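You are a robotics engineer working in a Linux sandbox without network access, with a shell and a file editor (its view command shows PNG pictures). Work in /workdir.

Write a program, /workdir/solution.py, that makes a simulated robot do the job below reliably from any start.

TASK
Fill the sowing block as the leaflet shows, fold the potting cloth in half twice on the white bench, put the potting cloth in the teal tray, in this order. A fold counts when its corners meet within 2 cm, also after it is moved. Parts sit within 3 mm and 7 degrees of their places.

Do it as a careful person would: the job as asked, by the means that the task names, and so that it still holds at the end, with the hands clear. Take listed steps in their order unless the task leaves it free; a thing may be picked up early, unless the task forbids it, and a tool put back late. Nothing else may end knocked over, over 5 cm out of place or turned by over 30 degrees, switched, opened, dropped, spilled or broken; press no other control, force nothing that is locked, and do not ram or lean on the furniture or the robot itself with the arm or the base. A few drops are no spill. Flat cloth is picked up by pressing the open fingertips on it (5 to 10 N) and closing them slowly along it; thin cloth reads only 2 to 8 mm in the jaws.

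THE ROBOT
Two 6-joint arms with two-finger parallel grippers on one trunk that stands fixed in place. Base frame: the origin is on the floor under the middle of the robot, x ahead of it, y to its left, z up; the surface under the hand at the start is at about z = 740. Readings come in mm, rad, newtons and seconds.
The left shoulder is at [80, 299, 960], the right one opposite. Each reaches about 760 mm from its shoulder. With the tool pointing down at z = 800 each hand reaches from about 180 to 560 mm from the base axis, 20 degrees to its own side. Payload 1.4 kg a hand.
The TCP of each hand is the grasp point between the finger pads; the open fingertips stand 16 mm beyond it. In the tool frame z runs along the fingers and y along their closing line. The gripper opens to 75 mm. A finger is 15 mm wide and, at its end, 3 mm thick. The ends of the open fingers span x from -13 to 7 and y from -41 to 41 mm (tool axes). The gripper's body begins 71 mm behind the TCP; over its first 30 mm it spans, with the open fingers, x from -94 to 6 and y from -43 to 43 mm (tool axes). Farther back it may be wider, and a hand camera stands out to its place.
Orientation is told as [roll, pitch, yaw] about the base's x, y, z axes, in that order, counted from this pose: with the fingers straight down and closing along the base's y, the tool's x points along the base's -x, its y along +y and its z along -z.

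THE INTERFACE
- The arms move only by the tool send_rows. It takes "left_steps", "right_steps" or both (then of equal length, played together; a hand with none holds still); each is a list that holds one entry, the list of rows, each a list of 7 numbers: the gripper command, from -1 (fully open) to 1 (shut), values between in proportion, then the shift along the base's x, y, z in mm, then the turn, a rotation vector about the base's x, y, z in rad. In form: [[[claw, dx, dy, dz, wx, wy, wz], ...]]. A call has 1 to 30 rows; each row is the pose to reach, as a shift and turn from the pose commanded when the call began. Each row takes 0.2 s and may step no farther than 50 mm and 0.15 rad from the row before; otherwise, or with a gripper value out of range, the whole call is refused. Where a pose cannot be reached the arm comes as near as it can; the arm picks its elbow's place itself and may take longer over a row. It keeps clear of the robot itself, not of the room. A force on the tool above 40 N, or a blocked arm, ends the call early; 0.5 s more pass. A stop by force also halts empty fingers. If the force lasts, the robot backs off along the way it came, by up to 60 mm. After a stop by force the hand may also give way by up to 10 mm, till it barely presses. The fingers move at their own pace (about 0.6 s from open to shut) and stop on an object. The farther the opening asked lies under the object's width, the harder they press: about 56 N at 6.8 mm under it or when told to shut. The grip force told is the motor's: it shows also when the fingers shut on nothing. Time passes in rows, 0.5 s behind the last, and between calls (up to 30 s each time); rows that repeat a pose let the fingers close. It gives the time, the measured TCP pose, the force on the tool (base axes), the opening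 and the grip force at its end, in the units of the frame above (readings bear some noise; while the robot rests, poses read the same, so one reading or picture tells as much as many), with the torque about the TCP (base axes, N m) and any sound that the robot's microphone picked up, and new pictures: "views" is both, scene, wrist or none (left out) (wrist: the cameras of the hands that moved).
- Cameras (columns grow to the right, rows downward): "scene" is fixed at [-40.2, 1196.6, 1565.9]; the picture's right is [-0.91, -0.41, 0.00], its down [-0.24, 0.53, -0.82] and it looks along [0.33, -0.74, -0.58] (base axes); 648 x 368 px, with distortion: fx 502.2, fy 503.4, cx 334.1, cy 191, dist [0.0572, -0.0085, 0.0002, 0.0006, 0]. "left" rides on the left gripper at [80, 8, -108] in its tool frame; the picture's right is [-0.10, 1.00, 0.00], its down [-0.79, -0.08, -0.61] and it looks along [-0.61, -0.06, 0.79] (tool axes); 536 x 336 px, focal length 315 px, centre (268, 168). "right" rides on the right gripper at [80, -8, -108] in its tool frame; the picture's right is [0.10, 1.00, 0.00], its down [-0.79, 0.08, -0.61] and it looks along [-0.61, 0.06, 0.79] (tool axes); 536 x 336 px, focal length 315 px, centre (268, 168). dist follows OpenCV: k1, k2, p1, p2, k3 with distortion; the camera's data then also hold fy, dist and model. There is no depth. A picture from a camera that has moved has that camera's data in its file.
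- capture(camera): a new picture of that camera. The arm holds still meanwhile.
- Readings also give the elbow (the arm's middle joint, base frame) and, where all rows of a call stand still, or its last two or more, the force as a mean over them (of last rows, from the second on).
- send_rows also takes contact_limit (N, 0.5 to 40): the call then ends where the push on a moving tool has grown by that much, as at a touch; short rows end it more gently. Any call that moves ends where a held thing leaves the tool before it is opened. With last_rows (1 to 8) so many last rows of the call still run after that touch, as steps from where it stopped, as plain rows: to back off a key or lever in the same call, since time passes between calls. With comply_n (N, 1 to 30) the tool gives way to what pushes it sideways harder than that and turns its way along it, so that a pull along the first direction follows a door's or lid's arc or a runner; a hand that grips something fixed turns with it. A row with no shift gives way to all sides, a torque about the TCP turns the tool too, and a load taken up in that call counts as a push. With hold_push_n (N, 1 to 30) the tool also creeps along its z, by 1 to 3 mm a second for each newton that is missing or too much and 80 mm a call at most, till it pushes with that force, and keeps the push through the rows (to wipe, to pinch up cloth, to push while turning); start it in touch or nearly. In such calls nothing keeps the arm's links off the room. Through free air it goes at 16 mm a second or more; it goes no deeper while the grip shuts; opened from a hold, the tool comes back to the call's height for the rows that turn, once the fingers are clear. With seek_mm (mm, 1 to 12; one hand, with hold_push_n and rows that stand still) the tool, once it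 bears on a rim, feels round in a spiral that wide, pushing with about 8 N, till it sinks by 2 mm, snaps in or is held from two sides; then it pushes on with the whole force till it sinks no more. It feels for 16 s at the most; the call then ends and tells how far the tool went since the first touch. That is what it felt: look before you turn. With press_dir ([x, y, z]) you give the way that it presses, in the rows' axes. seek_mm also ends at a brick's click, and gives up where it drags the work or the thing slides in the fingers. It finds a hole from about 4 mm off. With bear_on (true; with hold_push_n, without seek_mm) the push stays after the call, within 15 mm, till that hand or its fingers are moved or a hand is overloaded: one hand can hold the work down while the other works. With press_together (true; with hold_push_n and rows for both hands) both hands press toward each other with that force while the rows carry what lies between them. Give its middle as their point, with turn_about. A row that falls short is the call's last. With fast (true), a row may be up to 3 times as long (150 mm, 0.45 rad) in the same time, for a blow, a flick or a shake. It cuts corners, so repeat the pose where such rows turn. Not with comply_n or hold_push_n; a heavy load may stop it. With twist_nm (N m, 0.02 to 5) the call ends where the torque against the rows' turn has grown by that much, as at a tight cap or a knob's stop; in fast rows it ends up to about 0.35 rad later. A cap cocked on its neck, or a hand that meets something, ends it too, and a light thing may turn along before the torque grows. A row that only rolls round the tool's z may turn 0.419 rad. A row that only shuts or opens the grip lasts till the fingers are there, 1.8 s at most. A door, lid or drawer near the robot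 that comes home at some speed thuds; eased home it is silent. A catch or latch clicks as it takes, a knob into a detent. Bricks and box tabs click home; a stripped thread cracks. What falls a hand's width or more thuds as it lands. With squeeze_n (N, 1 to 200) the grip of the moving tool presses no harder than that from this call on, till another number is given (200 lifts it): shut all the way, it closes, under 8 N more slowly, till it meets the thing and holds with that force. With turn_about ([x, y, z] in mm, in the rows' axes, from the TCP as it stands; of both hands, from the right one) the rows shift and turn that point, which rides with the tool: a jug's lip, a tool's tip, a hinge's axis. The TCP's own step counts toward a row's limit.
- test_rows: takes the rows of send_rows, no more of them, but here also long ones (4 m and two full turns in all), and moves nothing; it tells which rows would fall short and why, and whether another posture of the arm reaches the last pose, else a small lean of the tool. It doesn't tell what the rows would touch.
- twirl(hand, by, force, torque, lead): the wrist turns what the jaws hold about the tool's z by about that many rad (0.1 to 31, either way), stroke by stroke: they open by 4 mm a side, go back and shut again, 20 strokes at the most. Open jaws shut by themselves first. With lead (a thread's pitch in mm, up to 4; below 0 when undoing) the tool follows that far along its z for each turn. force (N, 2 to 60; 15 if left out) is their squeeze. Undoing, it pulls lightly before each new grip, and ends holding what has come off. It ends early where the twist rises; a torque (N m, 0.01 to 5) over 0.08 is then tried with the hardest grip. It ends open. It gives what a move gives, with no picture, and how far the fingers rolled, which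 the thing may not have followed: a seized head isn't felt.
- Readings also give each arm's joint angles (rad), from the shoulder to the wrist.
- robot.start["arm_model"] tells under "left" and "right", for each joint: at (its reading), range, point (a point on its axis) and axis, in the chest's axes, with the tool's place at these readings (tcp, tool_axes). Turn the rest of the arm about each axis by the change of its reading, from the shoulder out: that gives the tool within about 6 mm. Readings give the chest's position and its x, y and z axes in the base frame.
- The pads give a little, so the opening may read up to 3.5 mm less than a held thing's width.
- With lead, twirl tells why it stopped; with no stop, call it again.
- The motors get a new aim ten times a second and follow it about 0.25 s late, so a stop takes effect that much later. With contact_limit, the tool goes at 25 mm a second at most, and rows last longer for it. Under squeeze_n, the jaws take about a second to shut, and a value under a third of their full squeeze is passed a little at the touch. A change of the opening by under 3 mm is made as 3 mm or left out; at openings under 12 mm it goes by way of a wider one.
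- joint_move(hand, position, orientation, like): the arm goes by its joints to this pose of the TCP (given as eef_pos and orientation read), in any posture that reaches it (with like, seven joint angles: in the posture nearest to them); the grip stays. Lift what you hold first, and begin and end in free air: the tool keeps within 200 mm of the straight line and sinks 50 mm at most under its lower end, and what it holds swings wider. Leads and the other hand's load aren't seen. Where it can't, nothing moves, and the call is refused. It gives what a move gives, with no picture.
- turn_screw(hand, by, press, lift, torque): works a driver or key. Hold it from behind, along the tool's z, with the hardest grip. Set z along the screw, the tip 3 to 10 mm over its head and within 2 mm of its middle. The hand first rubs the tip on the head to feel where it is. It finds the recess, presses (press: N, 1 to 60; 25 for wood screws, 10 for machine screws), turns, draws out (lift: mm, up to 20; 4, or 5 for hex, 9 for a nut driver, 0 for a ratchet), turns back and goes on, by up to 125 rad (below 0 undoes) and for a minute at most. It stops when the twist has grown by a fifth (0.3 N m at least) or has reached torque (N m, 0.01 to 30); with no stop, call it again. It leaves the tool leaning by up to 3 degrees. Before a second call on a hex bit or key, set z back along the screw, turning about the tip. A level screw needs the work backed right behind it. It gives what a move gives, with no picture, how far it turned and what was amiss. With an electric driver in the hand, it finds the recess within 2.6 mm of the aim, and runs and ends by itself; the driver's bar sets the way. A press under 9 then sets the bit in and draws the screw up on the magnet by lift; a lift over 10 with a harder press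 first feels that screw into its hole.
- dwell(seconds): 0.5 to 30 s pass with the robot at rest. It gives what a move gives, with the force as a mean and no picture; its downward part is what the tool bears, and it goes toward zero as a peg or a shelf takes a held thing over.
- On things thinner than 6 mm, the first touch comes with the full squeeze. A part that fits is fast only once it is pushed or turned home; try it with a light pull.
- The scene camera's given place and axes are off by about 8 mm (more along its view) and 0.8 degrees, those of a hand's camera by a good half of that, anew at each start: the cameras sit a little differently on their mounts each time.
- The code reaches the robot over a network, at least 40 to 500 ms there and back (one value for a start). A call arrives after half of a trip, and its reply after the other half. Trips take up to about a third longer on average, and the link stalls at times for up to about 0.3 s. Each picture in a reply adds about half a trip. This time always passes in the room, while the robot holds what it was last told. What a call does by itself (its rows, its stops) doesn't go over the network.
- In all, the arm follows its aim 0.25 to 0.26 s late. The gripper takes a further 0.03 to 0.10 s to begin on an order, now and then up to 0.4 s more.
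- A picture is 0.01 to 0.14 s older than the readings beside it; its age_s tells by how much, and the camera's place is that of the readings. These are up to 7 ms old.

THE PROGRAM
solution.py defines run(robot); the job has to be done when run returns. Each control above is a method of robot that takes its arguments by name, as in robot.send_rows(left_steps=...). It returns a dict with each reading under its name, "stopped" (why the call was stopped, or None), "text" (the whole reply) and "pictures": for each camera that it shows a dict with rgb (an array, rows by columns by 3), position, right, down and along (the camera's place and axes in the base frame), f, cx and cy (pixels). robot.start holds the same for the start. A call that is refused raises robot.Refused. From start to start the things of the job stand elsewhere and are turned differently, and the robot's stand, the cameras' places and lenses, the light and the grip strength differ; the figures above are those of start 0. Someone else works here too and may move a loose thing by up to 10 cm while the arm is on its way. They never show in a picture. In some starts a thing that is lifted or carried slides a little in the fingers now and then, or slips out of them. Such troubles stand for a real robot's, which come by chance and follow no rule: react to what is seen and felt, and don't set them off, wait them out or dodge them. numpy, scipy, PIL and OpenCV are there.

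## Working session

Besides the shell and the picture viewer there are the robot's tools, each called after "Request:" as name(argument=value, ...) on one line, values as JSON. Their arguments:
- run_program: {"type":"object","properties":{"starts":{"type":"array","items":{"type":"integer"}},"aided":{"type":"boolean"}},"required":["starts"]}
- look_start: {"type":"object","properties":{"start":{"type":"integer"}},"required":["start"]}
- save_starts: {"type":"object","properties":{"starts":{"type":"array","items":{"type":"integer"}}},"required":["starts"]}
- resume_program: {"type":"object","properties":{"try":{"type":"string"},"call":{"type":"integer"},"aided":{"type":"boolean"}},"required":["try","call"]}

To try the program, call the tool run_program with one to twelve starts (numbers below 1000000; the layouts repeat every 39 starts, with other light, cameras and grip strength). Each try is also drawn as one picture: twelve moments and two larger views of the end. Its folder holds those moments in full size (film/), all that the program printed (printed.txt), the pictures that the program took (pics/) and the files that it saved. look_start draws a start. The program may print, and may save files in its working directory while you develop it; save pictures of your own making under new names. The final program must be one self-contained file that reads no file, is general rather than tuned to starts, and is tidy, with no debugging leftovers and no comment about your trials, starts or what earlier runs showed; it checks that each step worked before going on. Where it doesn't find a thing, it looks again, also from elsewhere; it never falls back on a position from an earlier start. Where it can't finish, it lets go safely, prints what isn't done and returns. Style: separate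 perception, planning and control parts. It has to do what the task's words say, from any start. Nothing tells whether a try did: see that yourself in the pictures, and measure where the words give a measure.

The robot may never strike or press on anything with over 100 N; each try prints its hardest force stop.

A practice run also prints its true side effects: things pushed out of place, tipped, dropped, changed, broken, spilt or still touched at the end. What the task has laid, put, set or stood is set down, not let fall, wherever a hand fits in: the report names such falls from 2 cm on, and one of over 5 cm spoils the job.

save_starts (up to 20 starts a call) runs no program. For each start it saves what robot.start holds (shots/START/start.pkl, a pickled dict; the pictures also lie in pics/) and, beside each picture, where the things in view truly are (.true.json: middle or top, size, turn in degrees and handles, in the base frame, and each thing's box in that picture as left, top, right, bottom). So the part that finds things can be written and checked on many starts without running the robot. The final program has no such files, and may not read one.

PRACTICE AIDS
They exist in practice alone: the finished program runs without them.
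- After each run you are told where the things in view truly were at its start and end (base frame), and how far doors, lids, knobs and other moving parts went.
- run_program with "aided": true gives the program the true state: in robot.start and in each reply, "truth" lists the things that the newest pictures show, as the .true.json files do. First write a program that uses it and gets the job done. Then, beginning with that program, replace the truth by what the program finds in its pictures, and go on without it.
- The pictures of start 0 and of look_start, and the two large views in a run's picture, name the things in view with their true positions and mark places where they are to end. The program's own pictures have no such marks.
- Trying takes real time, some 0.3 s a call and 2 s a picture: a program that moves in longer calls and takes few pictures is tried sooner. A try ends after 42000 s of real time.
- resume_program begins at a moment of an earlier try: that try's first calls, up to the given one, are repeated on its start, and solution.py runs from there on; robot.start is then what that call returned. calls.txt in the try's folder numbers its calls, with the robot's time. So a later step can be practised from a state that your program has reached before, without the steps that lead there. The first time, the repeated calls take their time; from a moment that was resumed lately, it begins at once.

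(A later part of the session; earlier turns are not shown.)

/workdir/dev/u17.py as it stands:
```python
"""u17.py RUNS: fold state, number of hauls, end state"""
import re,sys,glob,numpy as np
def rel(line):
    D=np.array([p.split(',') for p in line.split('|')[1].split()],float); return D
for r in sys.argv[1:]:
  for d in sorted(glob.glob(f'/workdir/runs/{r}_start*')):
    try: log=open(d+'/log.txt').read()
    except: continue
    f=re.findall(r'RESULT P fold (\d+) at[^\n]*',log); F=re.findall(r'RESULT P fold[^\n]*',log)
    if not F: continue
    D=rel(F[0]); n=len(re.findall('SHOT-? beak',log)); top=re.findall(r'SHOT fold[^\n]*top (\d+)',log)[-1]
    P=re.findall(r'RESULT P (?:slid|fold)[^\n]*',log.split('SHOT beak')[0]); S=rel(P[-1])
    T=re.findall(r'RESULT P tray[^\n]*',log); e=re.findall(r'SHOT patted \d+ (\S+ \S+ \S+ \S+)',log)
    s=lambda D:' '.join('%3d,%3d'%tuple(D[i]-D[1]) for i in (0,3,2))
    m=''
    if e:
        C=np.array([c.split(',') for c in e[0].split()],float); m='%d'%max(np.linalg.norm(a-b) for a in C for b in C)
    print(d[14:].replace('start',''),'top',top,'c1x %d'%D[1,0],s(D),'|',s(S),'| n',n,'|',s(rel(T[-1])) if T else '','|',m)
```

Request:
run_program(starts=[390,395,372,368,383,364,366,375,396,351,377,379], aided=true)

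```text
start 390: the program ran to its end; ended at 1222 s after 657 calls; force stops 0; side effects: none; picture: runs/130_start390/film.png
truly, at the start (base frame, mm): sowing block middle [530.0, 283.0, 754.0], turned -99.0 degrees; red seed tube middle [191.0, 462.0, 769.0], turned -167.0 degrees; yellow seed tube middle [397.0, 317.0, 769.0], turned -154.0 degrees; blue seed tube middle [355.0, 449.0, 769.0], turned -170.0 degrees; green seed tube middle [283.0, 448.0, 769.0], turned 57.0 degrees; purple seed tube middle [215.0, 168.0, 769.0], turned -139.0 degrees; soil tamper middle [362.0, 390.0, 775.0], turned -76.0 degrees; dust blower middle [307.0, 318.0, 782.0], turned -17.0 degrees; leaf brush middle [243.0, 263.0, 781.0], turned 118.0 degrees; dropper bottle middle [183.0, 348.0, 780.0], turned -24.0 degrees; seedling dibber middle [330.0, 560.0, 784.0], turned -169.0 degrees; potting cloth middle [420.0, -24.0, 741.0], its own corners [[226.0, 123.0, 742.0], [262.0, -198.0, 741.0], [603.0, -166.0, 741.0], [563.0, 148.0, 756.0]], 100% lying open; white bench top [498.0, 0.0, 740.0], turned -90.0 degrees; teal tray top [461.0, -373.0, 744.0], turned -58.0 degrees
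truly, at the end (base frame, mm): sowing block middle [530.0, 283.0, 754.0], turned -99.0 degrees; red seed tube middle [576.0, 379.0, 779.0], turned -99.0 degrees; yellow seed tube middle [568.0, 330.0, 779.0], turned -104.0 degrees; blue seed tube middle [561.0, 278.0, 779.0], turned 131.0 degrees; soil tamper middle [516.0, 389.0, 785.0], turned -73.0 degrees; dust blower middle [508.0, 339.0, 792.0], turned -7.0 degrees; leaf brush middle [501.0, 288.0, 791.0], turned -101.0 degrees; potting cloth middle [452.0, -372.0, 750.0], its own corners [[339.0, -354.0, 758.0], [348.0, -356.0, 745.0], [345.0, -352.0, 747.0], [347.0, -348.0, 756.0]], 26% lying open; white bench top [498.0, 0.0, 740.0], turned -90.0 degrees; teal tray top [461.0, -373.0, 744.0], turned -58.0 degrees; teal tray middle [461.0, -373.0, 752.0], turned -58.0 degrees
Done: the block is filled, and the cloth lies in the tray, folded twice.

start 395: the program ran to its end; ended at 1148 s after 620 calls; force stops 0; side effects: none; picture: runs/130_start395/film.png
truly, at the start (base frame, mm): sowing block middle [552.0, 247.0, 754.0], turned -92.0 degrees; red seed tube middle [434.0, 128.0, 769.0], turned 61.0 degrees; yellow seed tube middle [655.0, 185.0, 769.0], turned 112.0 degrees; blue seed tube middle [374.0, 401.0, 769.0], turned 175.0 degrees; green seed tube middle [414.0, 239.0, 769.0], turned 2.0 degrees; purple seed tube middle [431.0, 354.0, 769.0], turned 33.0 degrees; soil tamper middle [368.0, 122.0, 775.0], turned 123.0 degrees; dust blower middle [323.0, 227.0, 782.0], turned -148.0 degrees; leaf brush middle [313.0, 382.0, 781.0], turned 122.0 degrees; dropper bottle middle [304.0, 125.0, 780.0], turned -137.0 degrees; seedling dibber middle [524.0, 418.0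, 784.0], turned -65.0 degrees; potting cloth middle [533.0, -92.0, 741.0], its own corners [[353.0, 71.0, 742.0], [362.0, -252.0, 741.0], [705.0, -248.0, 741.0], [695.0, 75.0, 741.0]], 100% lying open; white bench top [598.0, -50.0, 740.0], turned -90.0 degrees; teal tray top [561.0, -403.0, 744.0], turned -100.0 degrees
truly, at the end (base frame, mm): sowing block middle [552.0, 247.0, 754.0], turned -92.0 degrees; red seed tube middle [587.0, 348.0, 779.0], turned 121.0 degrees; yellow seed tube middle [585.0, 297.0, 779.0], turned -178.0 degrees; blue seed tube middle [583.0, 245.0, 779.0], turned 152.0 degrees; green seed tube middle [581.0, 195.0, 779.0], turned 10.0 degrees; purple seed tube middle [579.0, 144.0, 779.0], turned 8.0 degrees; seedling dibber middle [518.0, 147.0, 794.0], turned -139.0 degrees; potting cloth middle [551.0, -406.0, 749.0], its own corners [[476.0, -323.0, 758.0], [480.0, -328.0, 745.0], [478.0, -324.0, 747.0], [480.0, -322.0, 756.0]], 26% lying open; white bench top [598.0, -50.0, 740.0], turned -90.0 degrees; teal tray top [561.0, -403.0, 744.0], turned -100.0 degrees; teal tray middle [561.0, -403.0, 752.0], turned -100.0 degrees
Done: the block is filled, and the cloth lies in the tray, folded twice.

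start 372: the program ran to its end; ended at 1257 s after 636 calls; force stops 0; side effects: none; picture: runs/130_start372/film.png
truly, at the start (base frame, mm): sowing block middle [612.0, 335.0, 754.0], turned -94.0 degrees; red seed tube middle [494.0, 226.0, 769.0], turned -112.0 degrees; yellow seed tube middle [308.0, 340.0, 769.0], turned -166.0 degrees; blue seed tube middle [475.0, 394.0, 769.0], turned 92.0 degrees; green seed tube middle [363.0, 478.0, 769.0], turned 91.0 degrees; purple seed tube middle [433.0, 273.0, 769.0], turned -38.0 degrees; soil tamper middle [433.0, 333.0, 775.0], turned 121.0 degrees; dust blower middle [317.0, 173.0, 782.0], turned 145.0 degrees; leaf brush middle [392.0, 387.0, 781.0], turned -93.0 degrees; dropper bottle middle [430.0, 156.0, 780.0], turned 169.0 degrees; seedling dibber middle [490.0, 284.0, 784.0], turned -67.0 degrees; potting cloth middle [454.0, -42.0, 741.0], its own corners [[289.0, 137.0, 742.0], [269.0, -186.0, 741.0], [611.0, -213.0, 741.0], [631.0, 110.0, 741.0]], 100% lying open; white bench top [598.0, 0.0, 740.0], turned -90.0 degrees
truly, at the end (base frame, mm): sowing block middle [612.0, 335.0, 754.0], turned -94.0 degrees; red seed tube middle [648.0, 434.0, 779.0], turned -119.0 degrees; yellow seed tube middle [646.0, 383.0, 779.0], turned 134.0 degrees; blue seed tube middle [643.0, 332.0, 779.0], turned 82.0 degrees; green seed tube middle [639.0, 281.0, 779.0], turned 48.0 degrees; purple seed tube middle [636.0, 231.0, 779.0], turned -50.0 degrees; soil tamper middle [589.0, 439.0, 785.0], turned 161.0 degrees; dust blower middle [585.0, 387.0, 792.0], turned -170.0 degrees; leaf brush middle [583.0, 337.0, 791.0], turned -43.0 degrees; dropper bottle middle [579.0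, 286.0, 790.0], turned -112.0 degrees; seedling dibber middle [574.0, 236.0, 794.0], turned -71.0 degrees; potting cloth middle [461.0, -364.0, 749.0], its own corners [[426.0, -258.0, 757.0], [427.0, -263.0, 745.0], [428.0, -259.0, 747.0], [432.0, -258.0, 757.0]], 27% lying open; white bench top [598.0, 0.0, 740.0], turned -90.0 degrees; teal tray top [470.0, -365.0, 744.0], turned -122.0 degrees; teal tray middle [470.0, -365.0, 752.0], turned -122.0 degrees
Done: the block is filled, and the cloth lies in the tray, folded twice.

start 368: the program ran to its end; ended at 1164 s after 666 calls; force stops 0; side effects: none; picture: runs/130_start368/film.png
truly, at the start (base frame, mm): sowing block middle [620.0, 345.0, 754.0], turned -100.0 degrees; red seed tube middle [294.0, 320.0, 769.0], turned 41.0 degrees; yellow seed tube middle [381.0, 230.0, 769.0], turned -63.0 degrees; blue seed tube middle [484.0, 370.0, 769.0], turned -92.0 degrees; green seed tube middle [477.0, 245.0, 769.0], turned -123.0 degrees; purple seed tube middle [367.0, 401.0, 769.0], turned -76.0 degrees; soil tamper middle [497.0, 452.0, 775.0], turned 3.0 degrees; dust blower middle [426.0, 569.0, 782.0], turned 173.0 degrees; leaf brush middle [421.0, 389.0, 781.0], turned 39.0 degrees; dropper bottle middle [421.0, 513.0, 780.0], turned 159.0 degrees; seedling dibber middle [293.0, 245.0, 784.0], turned 176.0 degrees; potting cloth middle [510.0, 3.0, 741.0], its own corners [[342.0, 178.0, 742.0], [328.0, -145.0, 741.0], [670.0, -165.0, 741.0], [684.0, 158.0, 741.0]], 100% lying open; white bench top [598.0, 50.0, 740.0], turned -90.0 degrees; teal tray top [577.0, -361.0, 744.0], turned -120.0 degrees
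truly, at the end (base frame, mm): sowing block middle [620.0, 345.0, 754.0], turned -100.0 degrees; red seed tube middle [669.0, 440.0, 779.0], turned 79.0 degrees; yellow seed tube middle [660.0, 390.0, 779.0], turned -62.0 degrees; blue seed tube middle [650.0, 340.0, 779.0], turned -97.0 degrees; green seed tube middle [640.0, 289.0, 779.0], turned -126.0 degrees; purple seed tube middle [632.0, 239.0, 779.0], turned -69.0 degrees; soil tamper middle [610.0, 450.0, 785.0], turned -9.0 degrees; dust blower middle [601.0, 400.0, 792.0], turned 127.0 degrees; leaf brush middle [591.0, 350.0, 791.0], turned 81.0 degrees; dropper bottle middle [583.0, 301.0, 790.0], turned 178.0 degrees; seedling dibber middle [573.0, 251.0, 794.0], turned -146.0 degrees; potting cloth middle [566.0, -360.0, 749.0], its own corners [[507.0, -263.0, 760.0], [514.0, -268.0, 745.0], [512.0, -263.0, 747.0], [516.0, -264.0, 759.0]], 27% lying open; white bench top [598.0, 50.0, 740.0], turned -90.0 degrees; teal tray top [577.0, -361.0, 744.0], turned -120.0 degrees; teal tray middle [577.0, -361.0, 752.0], turned -120.0 degrees
Done: the block is filled, and the cloth lies in the tray, folded twice.

start 383: the program ran to its end; ended at 1057 s after 617 calls; force stops 0; side effects: none; picture: runs/130_start383/film.png
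truly, at the start (base frame, mm): sowing block middle [576.0, 399.0, 754.0], turned -86.0 degrees; red seed tube middle [435.0, 478.0, 769.0], turned 51.0 degrees; yellow seed tube middle [441.0, 312.0, 769.0], turned -67.0 degrees; blue seed tube middle [466.0, 382.0, 769.0], turned -130.0 degrees; green seed tube middle [589.0, 213.0, 769.0], turned -178.0 degrees; purple seed tube middle [359.0, 183.0, 769.0], turned 157.0 degrees; soil tamper middle [312.0, 345.0, 775.0], turned -56.0 degrees; dust blower middle [350.0, 254.0, 782.0], turned -99.0 degrees; leaf brush middle [474.0, 194.0, 781.0], turned 16.0 degrees; dropper bottle middle [364.0, 441.0, 780.0], turned -143.0 degrees; seedling dibber middle [312.0, 403.0, 784.0], turned -117.0 degrees; potting cloth middle [510.0, -30.0, 741.0], its own corners [[328.0, 131.0, 742.0], [341.0, -192.0, 741.0], [683.0, -185.0, 741.0], [670.0, 138.0, 741.0]], 100% lying open; white bench top [598.0, 0.0, 740.0], turned -90.0 degrees; teal tray top [563.0, -353.0, 744.0], turned -95.0 degrees
truly, at the end (base frame, mm): sowing block middle [576.0, 399.0, 754.0], turned -85.0 degrees; red seed tube middle [599.0, 504.0, 779.0], turned 96.0 degrees; yellow seed tube middle [603.0, 453.0, 779.0], turned -13.0 degrees; blue seed tube middle [607.0, 402.0, 779.0], turned -131.0 degrees; green seed tube middle [611.0, 351.0, 779.0], turned -163.0 degrees; purple seed tube middle [615.0, 300.0, 779.0], turned 178.0 degrees; soil tamper middle [538.0, 498.0, 785.0], turned -38.0 degrees; dust blower middle [544.0, 447.0, 792.0], turned -74.0 degrees; leaf brush middle [547.0, 396.0, 791.0], turned 112.0 degrees; dropper bottle middle [551.0, 346.0, 790.0], turned -103.0 degrees; seedling dibber middle [554.0, 295.0, 794.0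], turned -150.0 degrees; potting cloth middle [557.0, -357.0, 749.0], its own corners [[478.0, -276.0, 759.0], [483.0, -281.0, 745.0], [482.0, -276.0, 747.0], [486.0, -274.0, 757.0]], 26% lying open; white bench top [598.0, 0.0, 740.0], turned -90.0 degrees; teal tray top [563.0, -353.0, 744.0], turned -95.0 degrees; teal tray middle [563.0, -353.0, 752.0], turned -95.0 degrees
Done: the block is filled, and the cloth lies in the tray, folded twice.

start 364: the program ran to its end; ended at 1220 s after 671 calls; force stops 0; side effects: none; picture: runs/130_start364/film.png
truly, at the start (base frame, mm): sowing block middle [623.0, 280.0, 754.0], turned -88.0 degrees; red seed tube middle [672.0, 474.0, 769.0], turned 107.0 degrees; yellow seed tube middle [474.0, 239.0, 769.0], turned 177.0 degrees; blue seed tube middle [526.0, 207.0, 769.0], turned 41.0 degrees; green seed tube middle [496.0, 316.0, 769.0], turned -158.0 degrees; purple seed tube middle [453.0, 480.0, 769.0], turned 36.0 degrees; soil tamper middle [341.0, 192.0, 775.0], turned -159.0 degrees; dust blower middle [434.0, 379.0, 782.0], turned -24.0 degrees; leaf brush middle [400.0, 163.0, 781.0], turned -118.0 degrees; dropper bottle middle [465.0, 160.0, 780.0], turned 138.0 degrees; seedling dibber middle [386.0, 468.0, 784.0], turned -163.0 degrees; potting cloth middle [562.0, -51.0, 741.0], its own corners [[371.0, 99.0, 742.0], [403.0, -223.0, 741.0], [744.0, -195.0, 741.0], [712.0, 127.0, 741.0]], 100% lying open; white bench top [648.0, 0.0, 740.0], turned -90.0 degrees; teal tray top [611.0, -352.0, 744.0], turned -95.0 degrees
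truly, at the end (base frame, mm): sowing block middle [623.0, 280.0, 754.0], turned -88.0 degrees; red seed tube middle [650.0, 382.0, 779.0], turned 89.0 degrees; yellow seed tube middle [652.0, 332.0, 779.0], turned 179.0 degrees; blue seed tube middle [654.0, 281.0, 779.0], turned 50.0 degrees; green seed tube middle [656.0, 230.0, 779.0], turned -156.0 degrees; purple seed tube middle [657.0, 179.0, 779.0], turned -1.0 degrees; soil tamper middle [590.0, 382.0, 785.0], turned -119.0 degrees; dust blower middle [591.0, 330.0, 792.0], turned -33.0 degrees; leaf brush middle [593.0, 280.0, 791.0], turned -159.0 degrees; dropper bottle middle [596.0, 228.0, 790.0], turned 90.0 degrees; seedling dibber middle [597.0, 176.0, 794.0], turned 157.0 degrees; potting cloth middle [604.0, -351.0, 749.0], its own corners [[525.0, -271.0, 757.0], [528.0, -276.0, 745.0], [527.0, -272.0, 747.0], [531.0, -270.0, 756.0]], 27% lying open; white bench top [648.0, 0.0, 740.0], turned -90.0 degrees; teal tray top [611.0, -352.0, 744.0], turned -95.0 degrees; teal tray middle [611.0, -352.0, 752.0], turned -95.0 degrees
Done: the block is filled, and the cloth lies in the tray, folded twice.

start 366: the program ran to its end; ended at 1173 s after 686 calls; force stops 0; side effects: none; picture: runs/130_start366/film.png
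truly, at the start (base frame, mm): sowing block middle [513.0, 250.0, 754.0], turned -90.0 degrees; red seed tube middle [448.0, 517.0, 769.0], turned -33.0 degrees; yellow seed tube middle [391.0, 391.0, 769.0], turned -57.0 degrees; blue seed tube middle [617.0, 228.0, 769.0], turned -140.0 degrees; green seed tube middle [418.0, 140.0, 769.0], turned -138.0 degrees; purple seed tube middle [312.0, 221.0, 769.0], turned 81.0 degrees; soil tamper middle [410.0, 314.0, 775.0], turned 74.0 degrees; dust blower middle [255.0, 264.0, 782.0], turned 180.0 degrees; leaf brush middle [313.0, 337.0, 781.0], turned 169.0 degrees; dropper bottle middle [365.0, 124.0, 780.0], turned -154.0 degrees; seedling dibber middle [234.0, 210.0, 784.0], turned 19.0 degrees; potting cloth middle [479.0, -70.0, 741.0], its own corners [[302.0, 97.0, 742.0], [305.0, -227.0, 741.0], [648.0, -230.0, 741.0], [645.0, 94.0, 741.0]], 100% lying open; white bench top [548.0, -50.0, 740.0], turned -90.0 degrees; teal tray top [489.0, -421.0, 744.0], turned -123.0 degrees; sowing leaflet middle [757.0, 329.0, 873.0], turned -90.0 degrees
truly, at the end (base frame, mm): sowing block middle [513.0, 250.0, 754.0], turned -90.0 degrees; red seed tube middle [544.0, 351.0, 779.0], turned 24.0 degrees; yellow seed tube middle [543.0, 302.0, 779.0], turned -23.0 degrees; blue seed tube middle [544.0, 250.0, 779.0], turned -137.0 degrees; green seed tube middle [544.0, 198.0, 779.0], turned 175.0 degrees; purple seed tube middle [544.0, 147.0, 779.0], turned 82.0 degrees; soil tamper middle [484.0, 352.0, 785.0], turned 118.0 degrees; dust blower middle [483.0, 301.0, 792.0], turned 131.0 degrees; leaf brush middle [484.0, 249.0, 791.0], turned 75.0 degrees; dropper bottle middle [483.0, 199.0, 790.0],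 turned 152.0 degrees; seedling dibber middle [484.0, 148.0, 794.0], turned 87.0 degrees; potting cloth middle [479.0, -422.0, 749.0], its own corners [[430.0, -321.0, 757.0], [433.0, -326.0, 745.0], [433.0, -323.0, 747.0], [439.0, -322.0, 757.0]], 27% lying open; white bench top [548.0, -50.0, 740.0], turned -90.0 degrees; teal tray top [489.0, -421.0, 744.0], turned -123.0 degrees; teal tray middle [489.0, -421.0, 752.0], turned -123.0 degrees
Done: the block is filled, and the cloth lies in the tray, folded twice.

start 375: the program ran to its end; ended at 1226 s after 640 calls; force stops 0; side effects: none; picture: runs/130_start375/film.png
truly, at the start (base frame, mm): sowing block middle [531.0, 337.0, 754.0], turned 89.0 degrees; red seed tube middle [292.0, 436.0, 769.0], turned -5.0 degrees; yellow seed tube middle [302.0, 247.0, 769.0], turned 6.0 degrees; blue seed tube middle [244.0, 325.0, 769.0], turned 100.0 degrees; green seed tube middle [263.0, 201.0, 769.0], turned 68.0 degrees; purple seed tube middle [203.0, 183.0, 769.0], turned 146.0 degrees; soil tamper middle [293.0, 506.0, 775.0], turned 29.0 degrees; dust blower middle [425.0, 269.0, 782.0], turned 150.0 degrees; leaf brush middle [318.0, 153.0, 781.0], turned -35.0 degrees; dropper bottle middle [373.0, 473.0, 780.0], turned -4.0 degrees; seedling dibber middle [408.0, 413.0, 784.0], turned 153.0 degrees; potting cloth middle [425.0, -42.0, 741.0], its own corners [[247.0, 124.0, 742.0], [252.0, -200.0, 741.0], [595.0, -201.0, 741.0], [590.0, 123.0, 741.0]], 100% lying open; white bench top [498.0, 0.0, 740.0], turned -90.0 degrees; teal tray top [399.0, -340.0, 744.0], turned -90.0 degrees; teal tray middle [399.0, -340.0, 752.0], turned -90.0 degrees
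truly, at the end (base frame, mm): sowing block middle [531.0, 337.0, 754.0], turned 89.0 degrees; red seed tube middle [499.0, 235.0, 779.0], turned -74.0 degrees; yellow seed tube middle [501.0, 287.0, 779.0], turned -42.0 degrees; soil tamper middle [558.0, 234.0, 785.0], turned -50.0 degrees; seedling dibber middle [562.0, 438.0, 794.0], turned 150.0 degrees; potting cloth middle [395.0, -343.0, 749.0], its own corners [[306.0, -275.0, 758.0], [307.0, -283.0, 745.0], [305.0, -279.0, 747.0], [311.0, -273.0, 757.0]], 27% lying open; white bench top [498.0, 0.0, 740.0], turned -90.0 degrees; teal tray top [399.0, -340.0, 744.0], turned -90.0 degrees; teal tray middle [399.0, -340.0, 752.0], turned -90.0 degrees
Done: the block is filled, and the cloth lies in the tray, folded twice.

start 396: the program ran to its end; ended at 1090 s after 639 calls; force stops 0; side effects: none; picture: runs/130_start396/film.png
truly, at the start (base frame, mm): sowing block middle [507.0, 291.0, 754.0], turned 82.0 degrees; red seed tube middle [374.0, 280.0, 769.0], turned -150.0 degrees; yellow seed tube middle [202.0, 419.0, 769.0], turned -90.0 degrees; blue seed tube middle [238.0, 252.0, 769.0], turned 122.0 degrees; green seed tube middle [447.0, 540.0, 769.0], turned 35.0 degrees; purple seed tube middle [292.0, 488.0, 769.0], turned -60.0 degrees; soil tamper middle [458.0, 467.0, 775.0], turned 24.0 degrees; dust blower middle [205.0, 484.0, 782.0], turned 3.0 degrees; leaf brush middle [390.0, 346.0, 781.0], turned -120.0 degrees; dropper bottle middle [319.0, 289.0, 780.0], turned 119.0 degrees; seedling dibber middle [331.0, 183.0, 784.0], turned -120.0 degrees; potting cloth middle [368.0, -44.0, 741.0], its own corners [[191.0, 123.0, 742.0], [193.0, -200.0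, 741.0], [536.0, -204.0, 741.0], [534.0, 119.0, 741.0]], 100% lying open; white bench top [498.0, 0.0, 740.0], turned -90.0 degrees; teal tray top [467.0, -382.0, 744.0], turned -116.0 degrees
truly, at the end (base frame, mm): sowing block middle [507.0, 291.0, 754.0], turned 82.0 degrees; red seed tube middle [464.0, 194.0, 779.0], turned 159.0 degrees; yellow seed tube middle [471.0, 244.0, 779.0], turned -158.0 degrees; blue seed tube middle [479.0, 295.0, 779.0], turned 166.0 degrees; green seed tube middle [486.0, 345.0, 779.0], turned 80.0 degrees; purple seed tube middle [493.0, 396.0, 779.0], turned -87.0 degrees; soil tamper middle [523.0, 185.0, 785.0], turned -42.0 degrees; dust blower middle [529.0, 236.0, 792.0], turned -15.0 degrees; leaf brush middle [536.0, 286.0, 791.0], turned -60.0 degrees; dropper bottle middle [545.0, 337.0, 790.0], turned 96.0 degrees; seedling dibber middle [551.0, 388.0, 794.0], turned -86.0 degrees; potting cloth middle [457.0, -370.0, 749.0], its own corners [[386.0, -281.0, 757.0], [392.0, -287.0, 745.0], [391.0, -283.0, 747.0], [395.0, -279.0, 757.0]], 27% lying open; teal tray top [467.0, -382.0, 744.0], turned -116.0 degrees; teal tray middle [467.0, -382.0, 752.0], turned -116.0 degrees
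Done: the block is filled, and the cloth lies in the tray, folded twice.

start 351: the program ran to its end; ended at 1125 s after 641 calls; force stops 0; side effects: none; picture: runs/130_start351/film.png
truly, at the start (base frame, mm): sowing block middle [530.0, 283.0, 754.0], turned -99.0 degrees; red seed tube middle [191.0, 462.0, 769.0], turned -167.0 degrees; yellow seed tube middle [397.0, 317.0, 769.0], turned -154.0 degrees; blue seed tube middle [355.0, 449.0, 769.0], turned -170.0 degrees; green seed tube middle [283.0, 448.0, 769.0], turned 57.0 degrees; purple seed tube middle [215.0, 168.0, 769.0], turned -139.0 degrees; soil tamper middle [362.0, 390.0, 775.0], turned -76.0 degrees; dust blower middle [307.0, 318.0, 782.0], turned -17.0 degrees; leaf brush middle [243.0, 263.0, 781.0], turned 118.0 degrees; dropper bottle middle [183.0, 348.0, 780.0], turned -24.0 degrees; seedling dibber middle [330.0, 560.0, 784.0], turned -169.0 degrees; potting cloth middle [420.0, -24.0, 741.0], its own corners [[226.0, 123.0, 742.0], [262.0, -198.0, 741.0], [603.0, -166.0, 741.0], [563.0, 148.0, 756.0]], 100% lying open; white bench top [498.0, 0.0, 740.0], turned -90.0 degrees; teal tray top [461.0, -373.0, 744.0], turned -58.0 degrees; sowing leaflet middle [726.0, 281.0, 873.0], turned -92.0 degrees
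truly, at the end (base frame, mm): sowing block middle [530.0, 283.0, 754.0], turned -99.0 degrees; red seed tube middle [576.0, 380.0, 779.0], turned -100.0 degrees; yellow seed tube middle [569.0, 329.0, 779.0], turned -103.0 degrees; blue seed tube middle [561.0, 279.0, 779.0], turned 131.0 degrees; green seed tube middle [553.0, 228.0, 779.0], turned -5.0 degrees; purple seed tube middle [546.0, 178.0, 779.0], turned -3.0 degrees; soil tamper middle [515.0, 390.0, 785.0], turned -72.0 degrees; dust blower middle [509.0, 338.0, 792.0], turned -27.0 degrees; leaf brush middle [502.0, 288.0, 791.0], turned -101.0 degrees; dropper bottle middle [494.0, 238.0, 790.0], turned -113.0 degrees; seedling dibber middle [485.0, 187.0, 794.0], turned 132.0 degrees; potting cloth middle [462.0, -368.0, 749.0], its own corners [[351.0, -342.0, 759.0], [359.0, -344.0, 745.0], [355.0, -341.0, 747.0], [359.0, -336.0, 756.0]], 26% lying open; teal tray top [461.0, -373.0, 744.0], turned -58.0 degrees; teal tray middle [461.0, -373.0, 752.0], turned -58.0 degrees
Done: the block is filled, and the cloth lies in the tray, folded twice.

start 377: the program ran to its end; ended at 1162 s after 694 calls; force stops 0; side effects: none; picture: runs/130_start377/film.png
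truly, at the start (base frame, mm): sowing block middle [670.0, 392.0, 754.0], turned -77.0 degrees; red seed tube middle [422.0, 353.0, 769.0], turned 99.0 degrees; yellow seed tube middle [535.0, 335.0, 769.0], turned -48.0 degrees; blue seed tube middle [477.0, 586.0, 769.0], turned 129.0 degrees; green seed tube middle [358.0, 495.0, 769.0], turned -179.0 degrees; purple seed tube middle [336.0, 143.0, 769.0], turned -19.0 degrees; soil tamper middle [442.0, 436.0, 775.0], turned -124.0 degrees; dust blower middle [525.0, 467.0, 782.0], turned -64.0 degrees; leaf brush middle [401.0, 277.0, 781.0], turned 61.0 degrees; dropper bottle middle [413.0, 550.0, 780.0], turned 178.0 degrees; seedling dibber middle [473.0, 296.0, 784.0], turned -129.0 degrees; potting cloth middle [560.0, 10.0, 741.0], its own corners [[373.0, 165.0, 742.0], [396.0, -158.0, 741.0], [739.0, -139.0, 741.0], [715.0, 184.0, 741.0]], 100% lying open; white bench top [648.0, 50.0, 740.0], turned -90.0 degrees; teal tray top [475.0, -295.0, 744.0], turned -91.0 degrees; teal tray middle [475.0, -295.0, 752.0], turned -91.0 degrees
truly, at the end (base frame, mm): sowing block middle [669.0, 392.0, 754.0], turned -77.0 degrees; red seed tube middle [676.0, 498.0, 779.0], turned 99.0 degrees; yellow seed tube middle [688.0, 448.0, 779.0], turned -9.0 degrees; blue seed tube middle [699.0, 398.0, 779.0], turned 123.0 degrees; green seed tube middle [709.0, 349.0, 779.0], turned 153.0 degrees; purple seed tube middle [720.0, 299.0, 779.0], turned 30.0 degrees; soil tamper middle [618.0, 486.0, 785.0], turned -115.0 degrees; dust blower middle [628.0, 435.0, 792.0], turned -70.0 degrees; leaf brush middle [639.0, 386.0, 791.0], turned 83.0 degrees; dropper bottle middle [652.0, 336.0, 790.0], turned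 146.0 degrees; seedling dibber middle [662.0, 286.0, 794.0], turned -129.0 degrees; potting cloth middle [479.0, -291.0, 749.0], its own corners [[404.0, -207.0, 757.0], [404.0, -214.0, 745.0], [404.0, -208.0, 747.0], [412.0, -207.0, 756.0]], 27% lying open; white bench top [648.0, 50.0, 740.0], turned -90.0 degrees; teal tray top [475.0, -295.0, 744.0], turned -91.0 degrees; teal tray middle [475.0, -295.0, 752.0], turned -91.0 degrees
Done: the block is filled, and the cloth lies in the tray, folded twice.

start 379: the program ran to its end; ended at 911 s after 463 calls; force stops 0; side effects: none; picture: runs/130_start379/film.png
truly, at the start (base frame, mm): sowing block middle [558.0, 395.0, 754.0], turned -99.0 degrees; red seed tube middle [422.0, 480.0, 769.0], turned -165.0 degrees; yellow seed tube middle [397.0, 392.0, 769.0], turned -137.0 degrees; blue seed tube middle [281.0, 444.0, 769.0], turned 47.0 degrees; green seed tube middle [349.0, 450.0, 769.0], turned -18.0 degrees; purple seed tube middle [248.0, 369.0, 769.0], turned 97.0 degrees; soil tamper middle [422.0, 552.0, 775.0], turned -42.0 degrees; dust blower middle [350.0, 511.0, 782.0], turned -52.0 degrees; leaf brush middle [282.0, 235.0, 781.0], turned -146.0 degrees; dropper bottle middle [413.0, 306.0, 780.0], turned -49.0 degrees; seedling dibber middle [295.0, 314.0, 784.0], turned -9.0 degrees; potting cloth middle [457.0, 26.0, 741.0], its own corners [[272.0, 184.0, 742.0], [291.0, -139.0, 741.0], [633.0, -126.0, 741.0], [614.0, 197.0, 741.0]], 100% lying open; white bench top [548.0, 50.0, 740.0], turned -90.0 degrees; teal tray top [482.0, -310.0, 744.0], turned -113.0 degrees; teal tray middle [482.0, -310.0, 752.0], turned -113.0 degrees
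truly, at the end (base frame, mm): sowing block middle [558.0, 395.0, 754.0], turned -99.0 degrees; red seed tube middle [603.0, 490.0, 779.0], turned -152.0 degrees; yellow seed tube middle [595.0, 441.0, 779.0], turned -117.0 degrees; blue seed tube middle [588.0, 391.0, 779.0], turned -16.0 degrees; green seed tube middle [581.0, 340.0, 779.0], turned -101.0 degrees; purple seed tube middle [573.0, 289.0, 779.0], turned 26.0 degrees; soil tamper middle [544.0, 502.0, 785.0], turned -54.0 degrees; dust blower middle [536.0, 450.0, 792.0], turned -71.0 degrees; leaf brush middle [528.0, 399.0, 791.0], turned -27.0 degrees; dropper bottle middle [520.0, 350.0, 790.0], turned 17.0 degrees; seedling dibber middle [513.0, 299.0, 794.0], turned -22.0 degrees; potting cloth middle [457.0, 26.0, 741.0], its own corners [[272.0, 184.0, 742.0], [291.0, -139.0, 741.0], [633.0, -126.0, 741.0], [614.0, 197.0, 741.0]], 100% lying open; white bench top [548.0, 50.0, 740.0], turned -90.0 degrees; teal tray top [482.0, -310.0, 744.0], turned -113.0 degrees; teal tray middle [482.0, -310.0, 752.0], turned -113.0 degrees
Stopped: the sowing block was not found again. Not done: fill the sowing block; fold the cloth in half; fold it in half again; put the cloth in the teal tray.
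```

```bash
cd /workdir/dev; tail -32 ../runs/130_start379/log.txt | cut -c1-200; python3 u17.py 130 | cut -c1-200
```

```text
[446 874s] TROUBLE the blue seed tube was not found
[450 880s] block again [558.2  452.28 764.15] 0.22 578
[453 887s] block again [631.58 351.26 758.35] 0.27 496
[456 892s] block again [519.3  387.11 765.44] 0.24 513
[459 896s] block again [551.67 392.3  770.64] 0.55 431
[462 905s] block again [638.   418.13 747.65] 0.18 204
[462 905s] FAILED Traceback (most recent call last):
  File "solution.py", line 2433, in run
    self.take(*self.plan_take(wanted[0]))
               ~~~~~~~~~~~~~~^^^^^^^^^^^
  File "solution.py", line 2262, in plan_take
    raise Failure(f"the {part.name} was not found")
<run_path>.Failure: the blue seed tube was not found

During handling of the above exception, another exception occurred:

Traceback (most recent call last):
  File "solution.py", line 2787, in run
    step()
    ~~~~^^
  File "solution.py", line 2441, in run
    self.review()
    ~~~~~~~~~~~^^
  File "solution.py", line 2398, in review
    views = self.workplace.check_seated()
  File "solution.py", line 2197, in check_seated
    views = self.look_for_block()
  File "solution.py", line 2193, in look_for_block
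    raise Failure("the sowing block was not found again")
<run_path>.Failure: the sowing block was not found again

[463 911s] END
130_351 top 33 c1x 73   0,  2   5, -5   3,  2 |   0,  5   4, -5   3,  2 | n 1 |   3,  6   7, -4   4,  2 | 16
130_364 top 27 c1x 71   0,  1   4, -3   3,  2 |   0,  2   4, -3   4,  2 | n 1 |   4,  4   7, -2   4,  2 | 13
130_366 top 29 c1x 69   2,  1   6, -5   4,  1 |   2,  0   6, -6   3,  0 | n 1 |   4,  5   6, -4   4,  2 | 14
130_368 top 26 c1x 69  -1,  5   4, -2   5,  3 |  -2,  5   2, -3   3,  2 | n 1 |   3,  8   5, -1   4,  4 | 17
130_372 top 47 c1x 72   2,  0   6, -2   3,  1 |   2,  0   5, -2   3,  1 | n 1 |   4,  4   7, -1   5,  1 | 13
130_375 top 25 c1x 64   5, -3  10, -6   4,  3 |   5, -3   9, -7   3,  2 | n 1 |   8,  0  10, -5   5,  3 | 16
130_377 top 37 c1x 70  -1, -1   4, -7   4,  2 |  -1, -1   3, -8   4,  1 | n 1 |   5,  0   7, -8   6,  0 | 15
130_383 top 27 c1x 71   2,  3   4, -2   3,  3 |   2,  3   4, -2   3,  3 | n 1 |   4,  5   7, -2   5,  1 | 15
130_390 top 43 c1x 74   2,  3   4, -4   3,  1 |   1,  6   4, -2   4,  2 | n 1 |   5,  6   8, -3   6,  1 | 15
130_395 top 35 c1x 72   0,  2   5,  0   3,  2 |  -1,  3   5,  1   3,  2 | n 1 |   5,  5   6,  1   4,  2 | 14
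130_396 top 25 c1x 67   4,  2   8, -3   4,  1 |   5,  3   8, -3   4,  2 | n 1 |   5,  6   9, -1   4,  2 | 14
```

```bash
cd /workdir; cat src/70_survey.py src/74_fill.py
```

```text
# ======================================================================================================
# The job
# ======================================================================================================

class Workplace:
    """What is known of the things on the bench, and the looking that keeps it up to date."""

    def __init__(self, robot):
        self.body = Body(robot)
        self.left, self.right = self.body.arms
        self.lookouts = {arm: Lookouts(arm.rig) for arm in self.body.arms}
        self.block, self.places, self.seated = None, {}, []
        self.refuted = {part: [] for part in PARTS}
        self.first_views = [View(robot.start["pictures"][arm.side], arm.rig, arm.joints, arm.gap) for arm in self.body.arms]

    def park(self, arm):
        side = np.sign(arm.kinematics.base[1])
        self.body.travel(arm, arm.kinematics.inverse(tool_pose([270, side * 520, 980], side * 0.5, 0.1)))

    def look_from(self, arm, joints, gap=0.0):
        self.body.travel(arm, joints, None if arm.load else gap)
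        return self.body.look(arm)

    def fit_mounts(self):
        for arm, view in zip(self.body.arms, self.first_views):
            others = iter(self.lookouts[arm].covering(np.array([[400, arm.kinematics.base[1], BENCH]]), Hand.OPEN, 3))
            while not arm.rig.fit_mount(view):
                joints = next(others, None)
                if joints is None:
                    raise Failure(f"the {arm.side} camera does not show its fingers")
                view = self.look_from(arm, joints, Hand.OPEN)

    def sight_block(self, view, stay):
        """A sighting of the empty block by a camera that may be some degrees off; None if it is not in the picture.

        A clear fit is taken at once; in a blurred picture, which has none, the best of all is.
        """
        def fits():
            if self.block is not None:
                yield fit_block(view, view.free, self.block)
                yaws = heading(self.block[:3, 0]) + np.arange(-12, 13, 3) * DEG
                for pitch in (0, 4, -4, 8, -8):
                    view.place(pitch * DEG)
                    yield find_block(view, lambda pose: view.free, self.block[:2, 3], 60, yaws)
            for pitch in (0, 5, -5):
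                view.place(pitch * DEG)
                yield find_block(view, lambda pose: view.free, np.array([590, 330]), 240, np.arange(0, 180, 4) * DEG, (0, np.pi))

        best = None
        for fit in fits():
            if fit.count > 200 and fit.support > (0.52 if best is None else best.support):
                best = Sighting(view, fit, stay)
                if fit.support > 0.72:
                    break
        return best

    def survey(self):
        """Find the block and calibrate both arms on it; gives the left camera's pictures."""
        self.fit_mounts()
        sightings, views = [], []

        def note(view):
            views.append(view)
            sighting = self.sight_block(view, sightings[-1].stay if sightings else 0)
            if sighting is None:
                return
            sightings.append(sighting)
            self.block, misses = calibrate(sightings)
            if misses[-1] > 7 and len(sightings) > 1:
                sighting.stay += 1
                self.block, misses = calibrate(sightings)
                if misses[-1] > 12:
                    sightings.pop()
                    self.block = calibrate(sightings)[0]
            say('block',round(sighting.support,2),0,'stay',sighting.stay,'misses',misses.round(1))  # DEV

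        self.park(self.right)
        area = grid_of(np.arange(450, 760, 40), np.arange(120, 600, 40), [Block.TOP])
        for joints in self.lookouts[self.left].covering(area, 0.0, 5):
            if self.block is None:
                note(self.look_from(self.left, joints))
        if self.block is None:
            raise Failure("the sowing block was not found")
        for arm in self.body.arms:
            taken = [arm.joints]
            while (missing := 7 - sum(sighting.rig is arm.rig for sighting in sightings)) > 0:
                if len(taken) > 20:
                    raise Failure(f"the {arm.side} camera does not recognise the sowing block")
                postures = self.lookouts[arm].spread(apply(self.block, np.r_[Block.HOLES, Block.CORNERS]), 0.0, missing, taken)
                taken += postures
                for joints in shortest_tour(arm.joints, postures):
                    note(self.look_from(arm, joints))
            self.park(arm)
        self.sightings=sightings  # DEV
        for view in views:
            view.place()
        return [view for view in views if view.rig is self.left.rig]

    def obstacles(self, *without):
        places = {**self.places, **{part: seat_of(self.block, part) for part in self.seated}}
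        return Obstacles(self.block, {part: pose for part, pose in places.items() if part not in without})

    def usable(self, view, part=None, before=None, block=None):
        """The pixels that neither the load nor another known part covers; with before, only parts nearer than that count."""
        eye = view.camera[:3, 3]
        reach = np.inf if before is None else np.linalg.norm(before - eye)
        places = {**self.places, **{other: seat_of(self.block if block is None else block, other) for other in self.seated}}
        hulls = [other.hull(pose) for other, pose in places.items() if other is not part and np.linalg.norm(pose[:3, 3] - eye) < reach]
        return view.free_of(hulls + [apply(view.tool, hull) for hull in view.load])

    def find_part(self, part, views, fallen, known):
        """The likeliest fit and its rating for a part that stands on the bench or, if fallen, stands or lies anywhere.

        It is likelier where it was last known, and less likely lying or where a close look has not borne it out.
        """
        def credit(found):
            fit, rating = found
            last, refuted = ([np.linalg.norm(apply(pose, 40 * UP) - apply(fit.pose, 40 * UP)) < 12 for pose in poses]
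                             for poses in ([known[part]] if part in known else [], self.refuted[part]))
            return rating + 0.1 * (sum(last) - 1.5 * sum(refuted) - (fit.pose[2, 2] < 0.7))

        spots = grid_of(np.arange(165, 800, 5), np.arange(-120, 680, 5), [BENCH])
        on_block = Block.distance(apply(np.linalg.inv(self.block), spots + 10 * UP)) < 0
        spots[on_block, 2] = Block.TOP
        sights = [(view, self.usable(view, part)) for view in views]
        count = 10 if "milky" in part.materials else 4
        fits = search_part(sights, part, pose_of(spots if fallen else spots[~on_block]), spread_of([5, 5, 0.5], 0.5 * DEG), count)
        if fallen and max(fits, key=credit)[1] < 0.6:
            poses = np.concatenate([pose_of(spots[k % 2::2], about(2, k * np.pi / 12)) @ part.lying() for k in range(24)])
            fits += search_part(sights[-6:], part, poses, spread_of([5, 5, 2], 5 * DEG), count)
        found = max(fits, key=credit)
        say('found',part.name,found[0].pose[:3,3],found[0].pose[:3,2],[(round(r,2),*f.pose[:2,3].round().tolist(),round(f.pose[2,2])) for f,r in sorted(fits,key=credit)[-2:-4:-1]],round(found[1],2))  # DEV
        return found

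    def look_over(self, points, count, taken=()):
        arm = self.left
        postures = self.lookouts[arm].covering(points, arm.gap if arm.load else 0.0, count, [view.joints for view in taken], arm.load)
        return [self.look_from(arm, joints) for joints in shortest_tour(arm.joints, postures)]

    def look_for_parts(self, views=(), fallen=False, held=None):
        """Look the bench over till all loose parts are found, closer and from other sides where one is in doubt."""
        known, self.places, views = self.places, {}, list(views)
        area = grid_of(np.arange(170, 720, 30), np.arange(40, 620, 30), [BENCH + 40])
        views += self.look_over(area, 5, views)
        for needed in (0.56, 0.52, 0.47, 0.42):
            doubts = []
            for part in sorted(PARTS, key=lambda part: "milky" in part.materials):
                if part not in [*self.seated, *self.places, held]:
                    fit, rating = self.find_part(part, views, fallen or needed < 0.5, known)
                    if rating > needed:
                        self.places[part] = fit.pose
                    else:
                        doubts.append(part.hull(fit.pose))
            if not doubts:
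                return
            views += self.look_over(area * [1, 1.25, 1] - [0, 130, 0], 3, views) + self.look_over(np.concatenate(doubts), 2, views)

    def look_for_block(self):
        """Find the block near where it was, with whatever sits in it."""
        views = []
        for count in range(5):
            around = self.block[:3, 3] + level_shifts(120 + 20 * count, 30)
            views += self.look_over(around, 1, views)
            view = views[-1]
            yaws = heading(self.block[:3, 0]) + np.arange(-45, 46, 3) * DEG

            def usable_at(pose):
                return self.usable(view, block=pose_of([0, 0, 0]) if pose is None else pose)

            fit = fit_block(view, usable_at(self.block), self.block, 5, DEG)
            if fit.support < 0.7:
                fit = find_block(view, usable_at, self.block[:2, 3], 140, yaws)
            say('block again',fit.pose[:3,3],round(fit.support,2),fit.count); mark(view,'block',Block.outline,fit.pose)  # DEV
            if fit.support > 0.7 - 0.04 * count and fit.count > 100:
                self.block = levelled(fit.pose)
                return views
        raise Failure("the sowing block was not found again")

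    def check_seated(self):
        """Look at the block from three sides and strike off the parts that do not sit in their holes."""
        views = self.look_for_block()
        views += self.look_over(apply(self.block, Block.HOLES + 30 * UP), 3, views)
        for part in list(self.seated):
            seat = seat_of(self.block, part)
            sights = [(view, self.usable(view, part, seat[:3, 3])) for view in views]
            fit, rating = fit_part(sights, part, seat, spread_of(2, DEG), Block.HOLE_DEPTH + 2)
            miss = twist_between(seat, fit.pose)
            say('seated',part.name,miss/[1,1,1,DEG,DEG,DEG],round(fit.support,2),round(rating,2))  # DEV
            if rating < 0.3 or np.linalg.norm(miss[:3]) > 6:
                self.seated.remove(part)
        return views

    def refit_part(self, part, view):
        """The part's pose in a close picture, or as known if too little of it shows; raises if it is not there.

        A part that is seen end on does not show its colours.
        """
        pose = self.obstacles().places[part]
        usable = self.usable(view, part, pose[:3, 3])
        if shown_share(view, usable, part, pose) < 0.4:
            say('  refit',part.name,'hidden'); mark(view,'part',part.outline,pose,usable)  # DEV
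            return pose
        sunk = (Block.HOLE_DEPTH + 2) * (part in self.seated)
        guess = snap(view, usable, lambda eye: part.outline(eye, sunk), pose, level_shifts(7, 0.5))[0]
        fit, rating = fit_part([(view, usable)], part, guess, spread_of([2, 2, 0.7], DEG if pose[2, 2] > 0.95 else 3 * DEG), sunk)
        say('  refit',part.name,twist_between(pose,fit.pose)/[1,1,1,DEG,DEG,DEG],round(rating,2),round(fit.support,2),fit.count); mark(view,'part',part.outline,fit.pose,usable)  # DEV
        end_on = abs(unit(view.camera[:3, 3] - pose[:3, 3]) @ pose[:3, 2]) > np.cos(12 * DEG)
        if fit.support < 0.3 or (rating < 0.25 and not end_on):
            self.refuted[part].append(pose)
            raise Failure(f"the {part.name} is not where it was")
        upright = fit.pose[2, 2] > np.cos(2 * DEG)
        return pose_of(fit.pose[:3, 3]) if upright else fit.pose

    def refit_block(self, view):
        """The block's pose in a close picture, which also updates its place; raises if it is not where it was."""
        usable = self.usable(view)
        fit = fit_block(view, usable, self.block, [2, 2, 0.4], np.array([0.15, 0.15, 0.5]) * DEG)
        say('  block',twist_between(self.block,fit.pose)/[1,1,1,DEG,DEG,DEG],round(fit.support,2),fit.count); mark(view,'block',Block.outline,fit.pose,usable)  # DEV
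        if fit.support < (0.5 if fit.count > 150 else 0.33):
            raise Failure("the block is not where it was")
        self.block = levelled(fit.pose)
        return fit.pose


class Filling:
    """Puts the parts into the block with the left hand."""

    SQUEEZE = 35.0
    AIMS = (0.0, 2.5, -2.5)

    def __init__(self, workplace):
        self.workplace, self.body, self.arm = workplace, workplace.body, workplace.left
        self.part = self.gripped = self.held = self.aside_from = None
        self.misses, self.shunned = 0, []

    def router(self, part, *ignored):
        return Router(self.arm.rig, self.workplace.obstacles(part, *ignored), part, self.shunned)

    def allows(self, way):
        return self.body.allows(self.arm, way.poses[::-1])

    def plan_take(self, part):
        """The part to take and the way to it: the wanted one, or else a neighbour that stands in the way."""
        places = self.workplace.places
        if part not in places:
            raise Failure(f"the {part.name} was not found")
        self.aside_from = None
        for way in filter(self.allows, self.router(part).takes(places[part])):
            return part, way
        self.aside_from = places[part][:3, 3]
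        near = sorted(set(places) - {part}, key=lambda other: np.linalg.norm(places[other][:3, 3] - self.aside_from))[:3]
        for others in (*itertools.combinations(near, 1), *itertools.combinations(near, 2), near):
            if any(filter(self.allows, self.router(part, *others).takes(places[part]))):
                for other in others:
                    for way in filter(self.allows, self.router(other).takes(places[other], self.aside_from)):
                        return other, way
        self.workplace.refuted[part].append(places[part])
        raise Failure(f"the hand cannot get at the {part.name}")

    def look_at(self, points, way):
        """A picture of the points from the top of a way, or from near it."""
        arm = self.arm
        gap = arm.gap if arm.load else way.gap
        joints = self.workplace.lookouts[arm].near(points, gap, arm.rig.joints_for(way.poses[-1]), arm.load)
        return self.workplace.look_from(arm, joints, gap)

    def descend(self, poses):
        self.body.travel(self.arm, self.arm.rig.joints_for(poses[-1]))
        self.body.follow(self.arm, poses[-2::-1], 14.0, rest=1)

    def withdraw(self, poses):
        """Go up a way from the present height on."""
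        above = poses[poses[:, 2, 3] > self.arm.pose[2, 3] + 2]
        if len(above):
            self.body.follow(self.arm, above, 14.0, rest=1)

    def note_hold(self, part, held):
        self.part, self.held = part, held
        self.arm.load = [part.hull(held)] if part else []

    def take(self, part, way):
        body, arm, workplace = self.body, self.arm, self.workplace
        planned = workplace.places[part]
        say('take',part.name,way.poses[0][:3,3],'yaw',round(heading(-way.poses[0][:3,0])/DEG),'slant',round(way.slant/DEG),'room',round(way.room),'gap',way.gap)  # DEV

        def poses_after(view):
            workplace.places[part] = workplace.refit_part(part, view)
            return shifted(way.poses, apply(workplace.places[part], part.grip * UP) - apply(planned, part.grip * UP))

        self.shunned.append(way.poses[0])
        poses = poses_after(self.look_at(part.hull(planned), way))
        try:
            self.descend(poses[3:])
            poses = poses_after(body.look(arm))
            body.follow(arm, poses[2::-1], 10.0, rest=1)
            body.settle(arm, poses[0], [0, 0, 0], 1.8, 3.0)
            gap = body.grip(arm, 0.0, self.SQUEEZE)
            if abs(gap - jaw_gap(part, part.grip) + 2) > 6:
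                body.grip(arm, way.gap)
                workplace.refuted[part].append(planned)
                raise Failure(f"the fingers missed the {part.name}")
            self.gripped = centred(np.linalg.inv(arm.pose) @ workplace.places.pop(part), part.grip)
            say('  gap',gap,'held',self.gripped[:3,3])  # DEV
            self.note_hold(part, self.gripped)
            self.shunned.pop()
        finally:
            self.withdraw(poses)

    def check_hold(self, view):
        """Update how the part lies in the fingers; raises if it has left them. A black foot cannot be told from a hole behind it."""
        part = self.part
        if view.gap < 8:
            self.note_hold(None, None)
            raise Failure(f"the {part.name} slipped out of the fingers")
        holes = [apply(self.workplace.block, mouth) for mouth in Block.mouths()]
        usable = view.free_of(holes if "black" in part.materials else [])
        self.note_hold(part, fit_held(view, usable, part, self.gripped, self.misses > 1))
        change = twist_between(self.gripped, self.held)
        if np.linalg.norm(change[:3]) > 3.5 or abs(change[4]) > 4 * DEG:
            self.gripped = self.held
        view.load = self.arm.load

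    def put(self):
        body, arm, workplace, part = self.body, self.arm, self.workplace, self.part
        self.check_hold(body.look(arm))
        router = self.router(part)
        place, way = next((put for put in router.puts(self.held, self.aside_from) if self.allows(put[1])), (None, None))
        if way is None:
            raise Failure(f"there is no place for the {part.name}")
        in_hole = place is router.seat
        say('put',part.name,in_hole,way.poses[0][:3,3],'yaw',round(heading(-way.poses[0][:3,0])/DEG),'slant',round(way.slant/DEG),'room',round(way.room))  # DEV
        aim = self.AIMS[self.misses % len(self.AIMS)] * unit(way.poses[0, :3, 0] * [1, 1, 0])

        def poses_after(view):
            self.check_hold(view)
            goal = shifted(seat_of(workplace.refit_block(view), part), aim) if in_hole else place
            poses = placing(way.poses, self.held, goal)
            if arm.kinematics.inverse(poses[:3])[:, 2].min() < 0.2:
                raise Failure(f"the place of the {part.name} is out of reach")
            return poses

        sought = apply(workplace.block, np.r_[Block.HOLES, Block.CORNERS]) if in_hole else part.hull(place)
        self.shunned.append(way.poses[0])
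        poses = poses_after(self.look_at(sought, way))
        try:
            self.descend(poses[2:])
            poses = poses_after(body.look(arm))
            self.lower(poses, in_hole)
            body.grip(arm, way.gap)
            self.note_hold(None, None)
            self.misses = 0
            if in_hole:
                workplace.seated.append(part)
            else:
                workplace.places[part] = place
            self.withdraw(poses[:3])
            workplace.refit_part(part, body.look(arm))
            self.shunned.pop()
        finally:
            self.withdraw(poses)

    def lower(self, poses, in_hole):
        """Set the held part down the last stretch of a way; raises if it stays on the hole's rim."""
        body, arm, foot = self.body, self.arm, self.held[:3, 3]

        def sinks(height, radius=0.0):
            goal = shifted(poses[0], height * UP)
            ring = shifted(goal, about(2, np.arange(9 if radius else 0) * np.pi / 4) @ [radius, 0, 0])
            body.follow(arm, [*ring, goal], 4.0, rest=1, touching=True)
            say('  down',height,radius,apply(arm.pose, foot) - apply(goal, foot),arm.force)  # DEV
            return apply(arm.pose, foot)[2] - apply(goal, foot)[2] < 8.5

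        if in_hole:
            body.settle(arm, shifted(poses[2], -2 * UP), foot, 0.8, 4.0)
        entered = not in_hole or any(sinks(6, radius) for radius in (0, 2.5, 5))
        if not (entered and sinks(-3)) and in_hole:
            self.misses += 1
            raise Failure(f"the {self.part.name} does not go into its hole")

    def review(self):
        """Find anew where everything is."""
        views = self.workplace.check_seated()
        self.workplace.look_for_parts(views, fallen=True, held=self.part)

    def back_off(self):
        """Stand a part that is still held on a free spot of the bench."""
        body, arm = self.body, self.arm
        if self.part is None:
            return
        try:
            self.aside_from = self.workplace.block[:3, 3]
            self.put()
        except Failure:
            if self.part is not None:
                spot = free_spots(self.workplace.obstacles(), arm.rig)[0][:3, 3]
                tool = tool_pose(spot, heading(spot - arm.kinematics.base))
                low = shifted(tool, (BENCH - min(apply(tool, arm.load[0])[:, 2].min(), BENCH - Hand.TIP)) * UP)
                self.descend([low, shifted(low, 115 * UP)])
                body.grip(arm, Hand.OPEN)
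                self.note_hold(None, None)
                self.withdraw(shifted(low, [115 * UP]))

    def run(self):
        """Seat the parts in the leaflet's order, and go over them again at the end."""
        workplace, troubles = self.workplace, 0
        workplace.look_for_parts(workplace.survey())
        for _ in range(40):
            wanted = [part for part in PARTS if part not in workplace.seated]
            if not wanted:
                self.review()
                if len(workplace.seated) == len(PARTS):
                    return
                continue
            try:
                misses = self.misses
                if self.part is None:
                    self.take(*self.plan_take(wanted[0]))
                self.put()
            except Failure as trouble:
                say('TROUBLE',trouble)  # DEV
                troubles += 1
                if troubles > 12:
                    raise
                if self.misses == misses:
                    self.review()
        raise Failure("the block does not get full")
```

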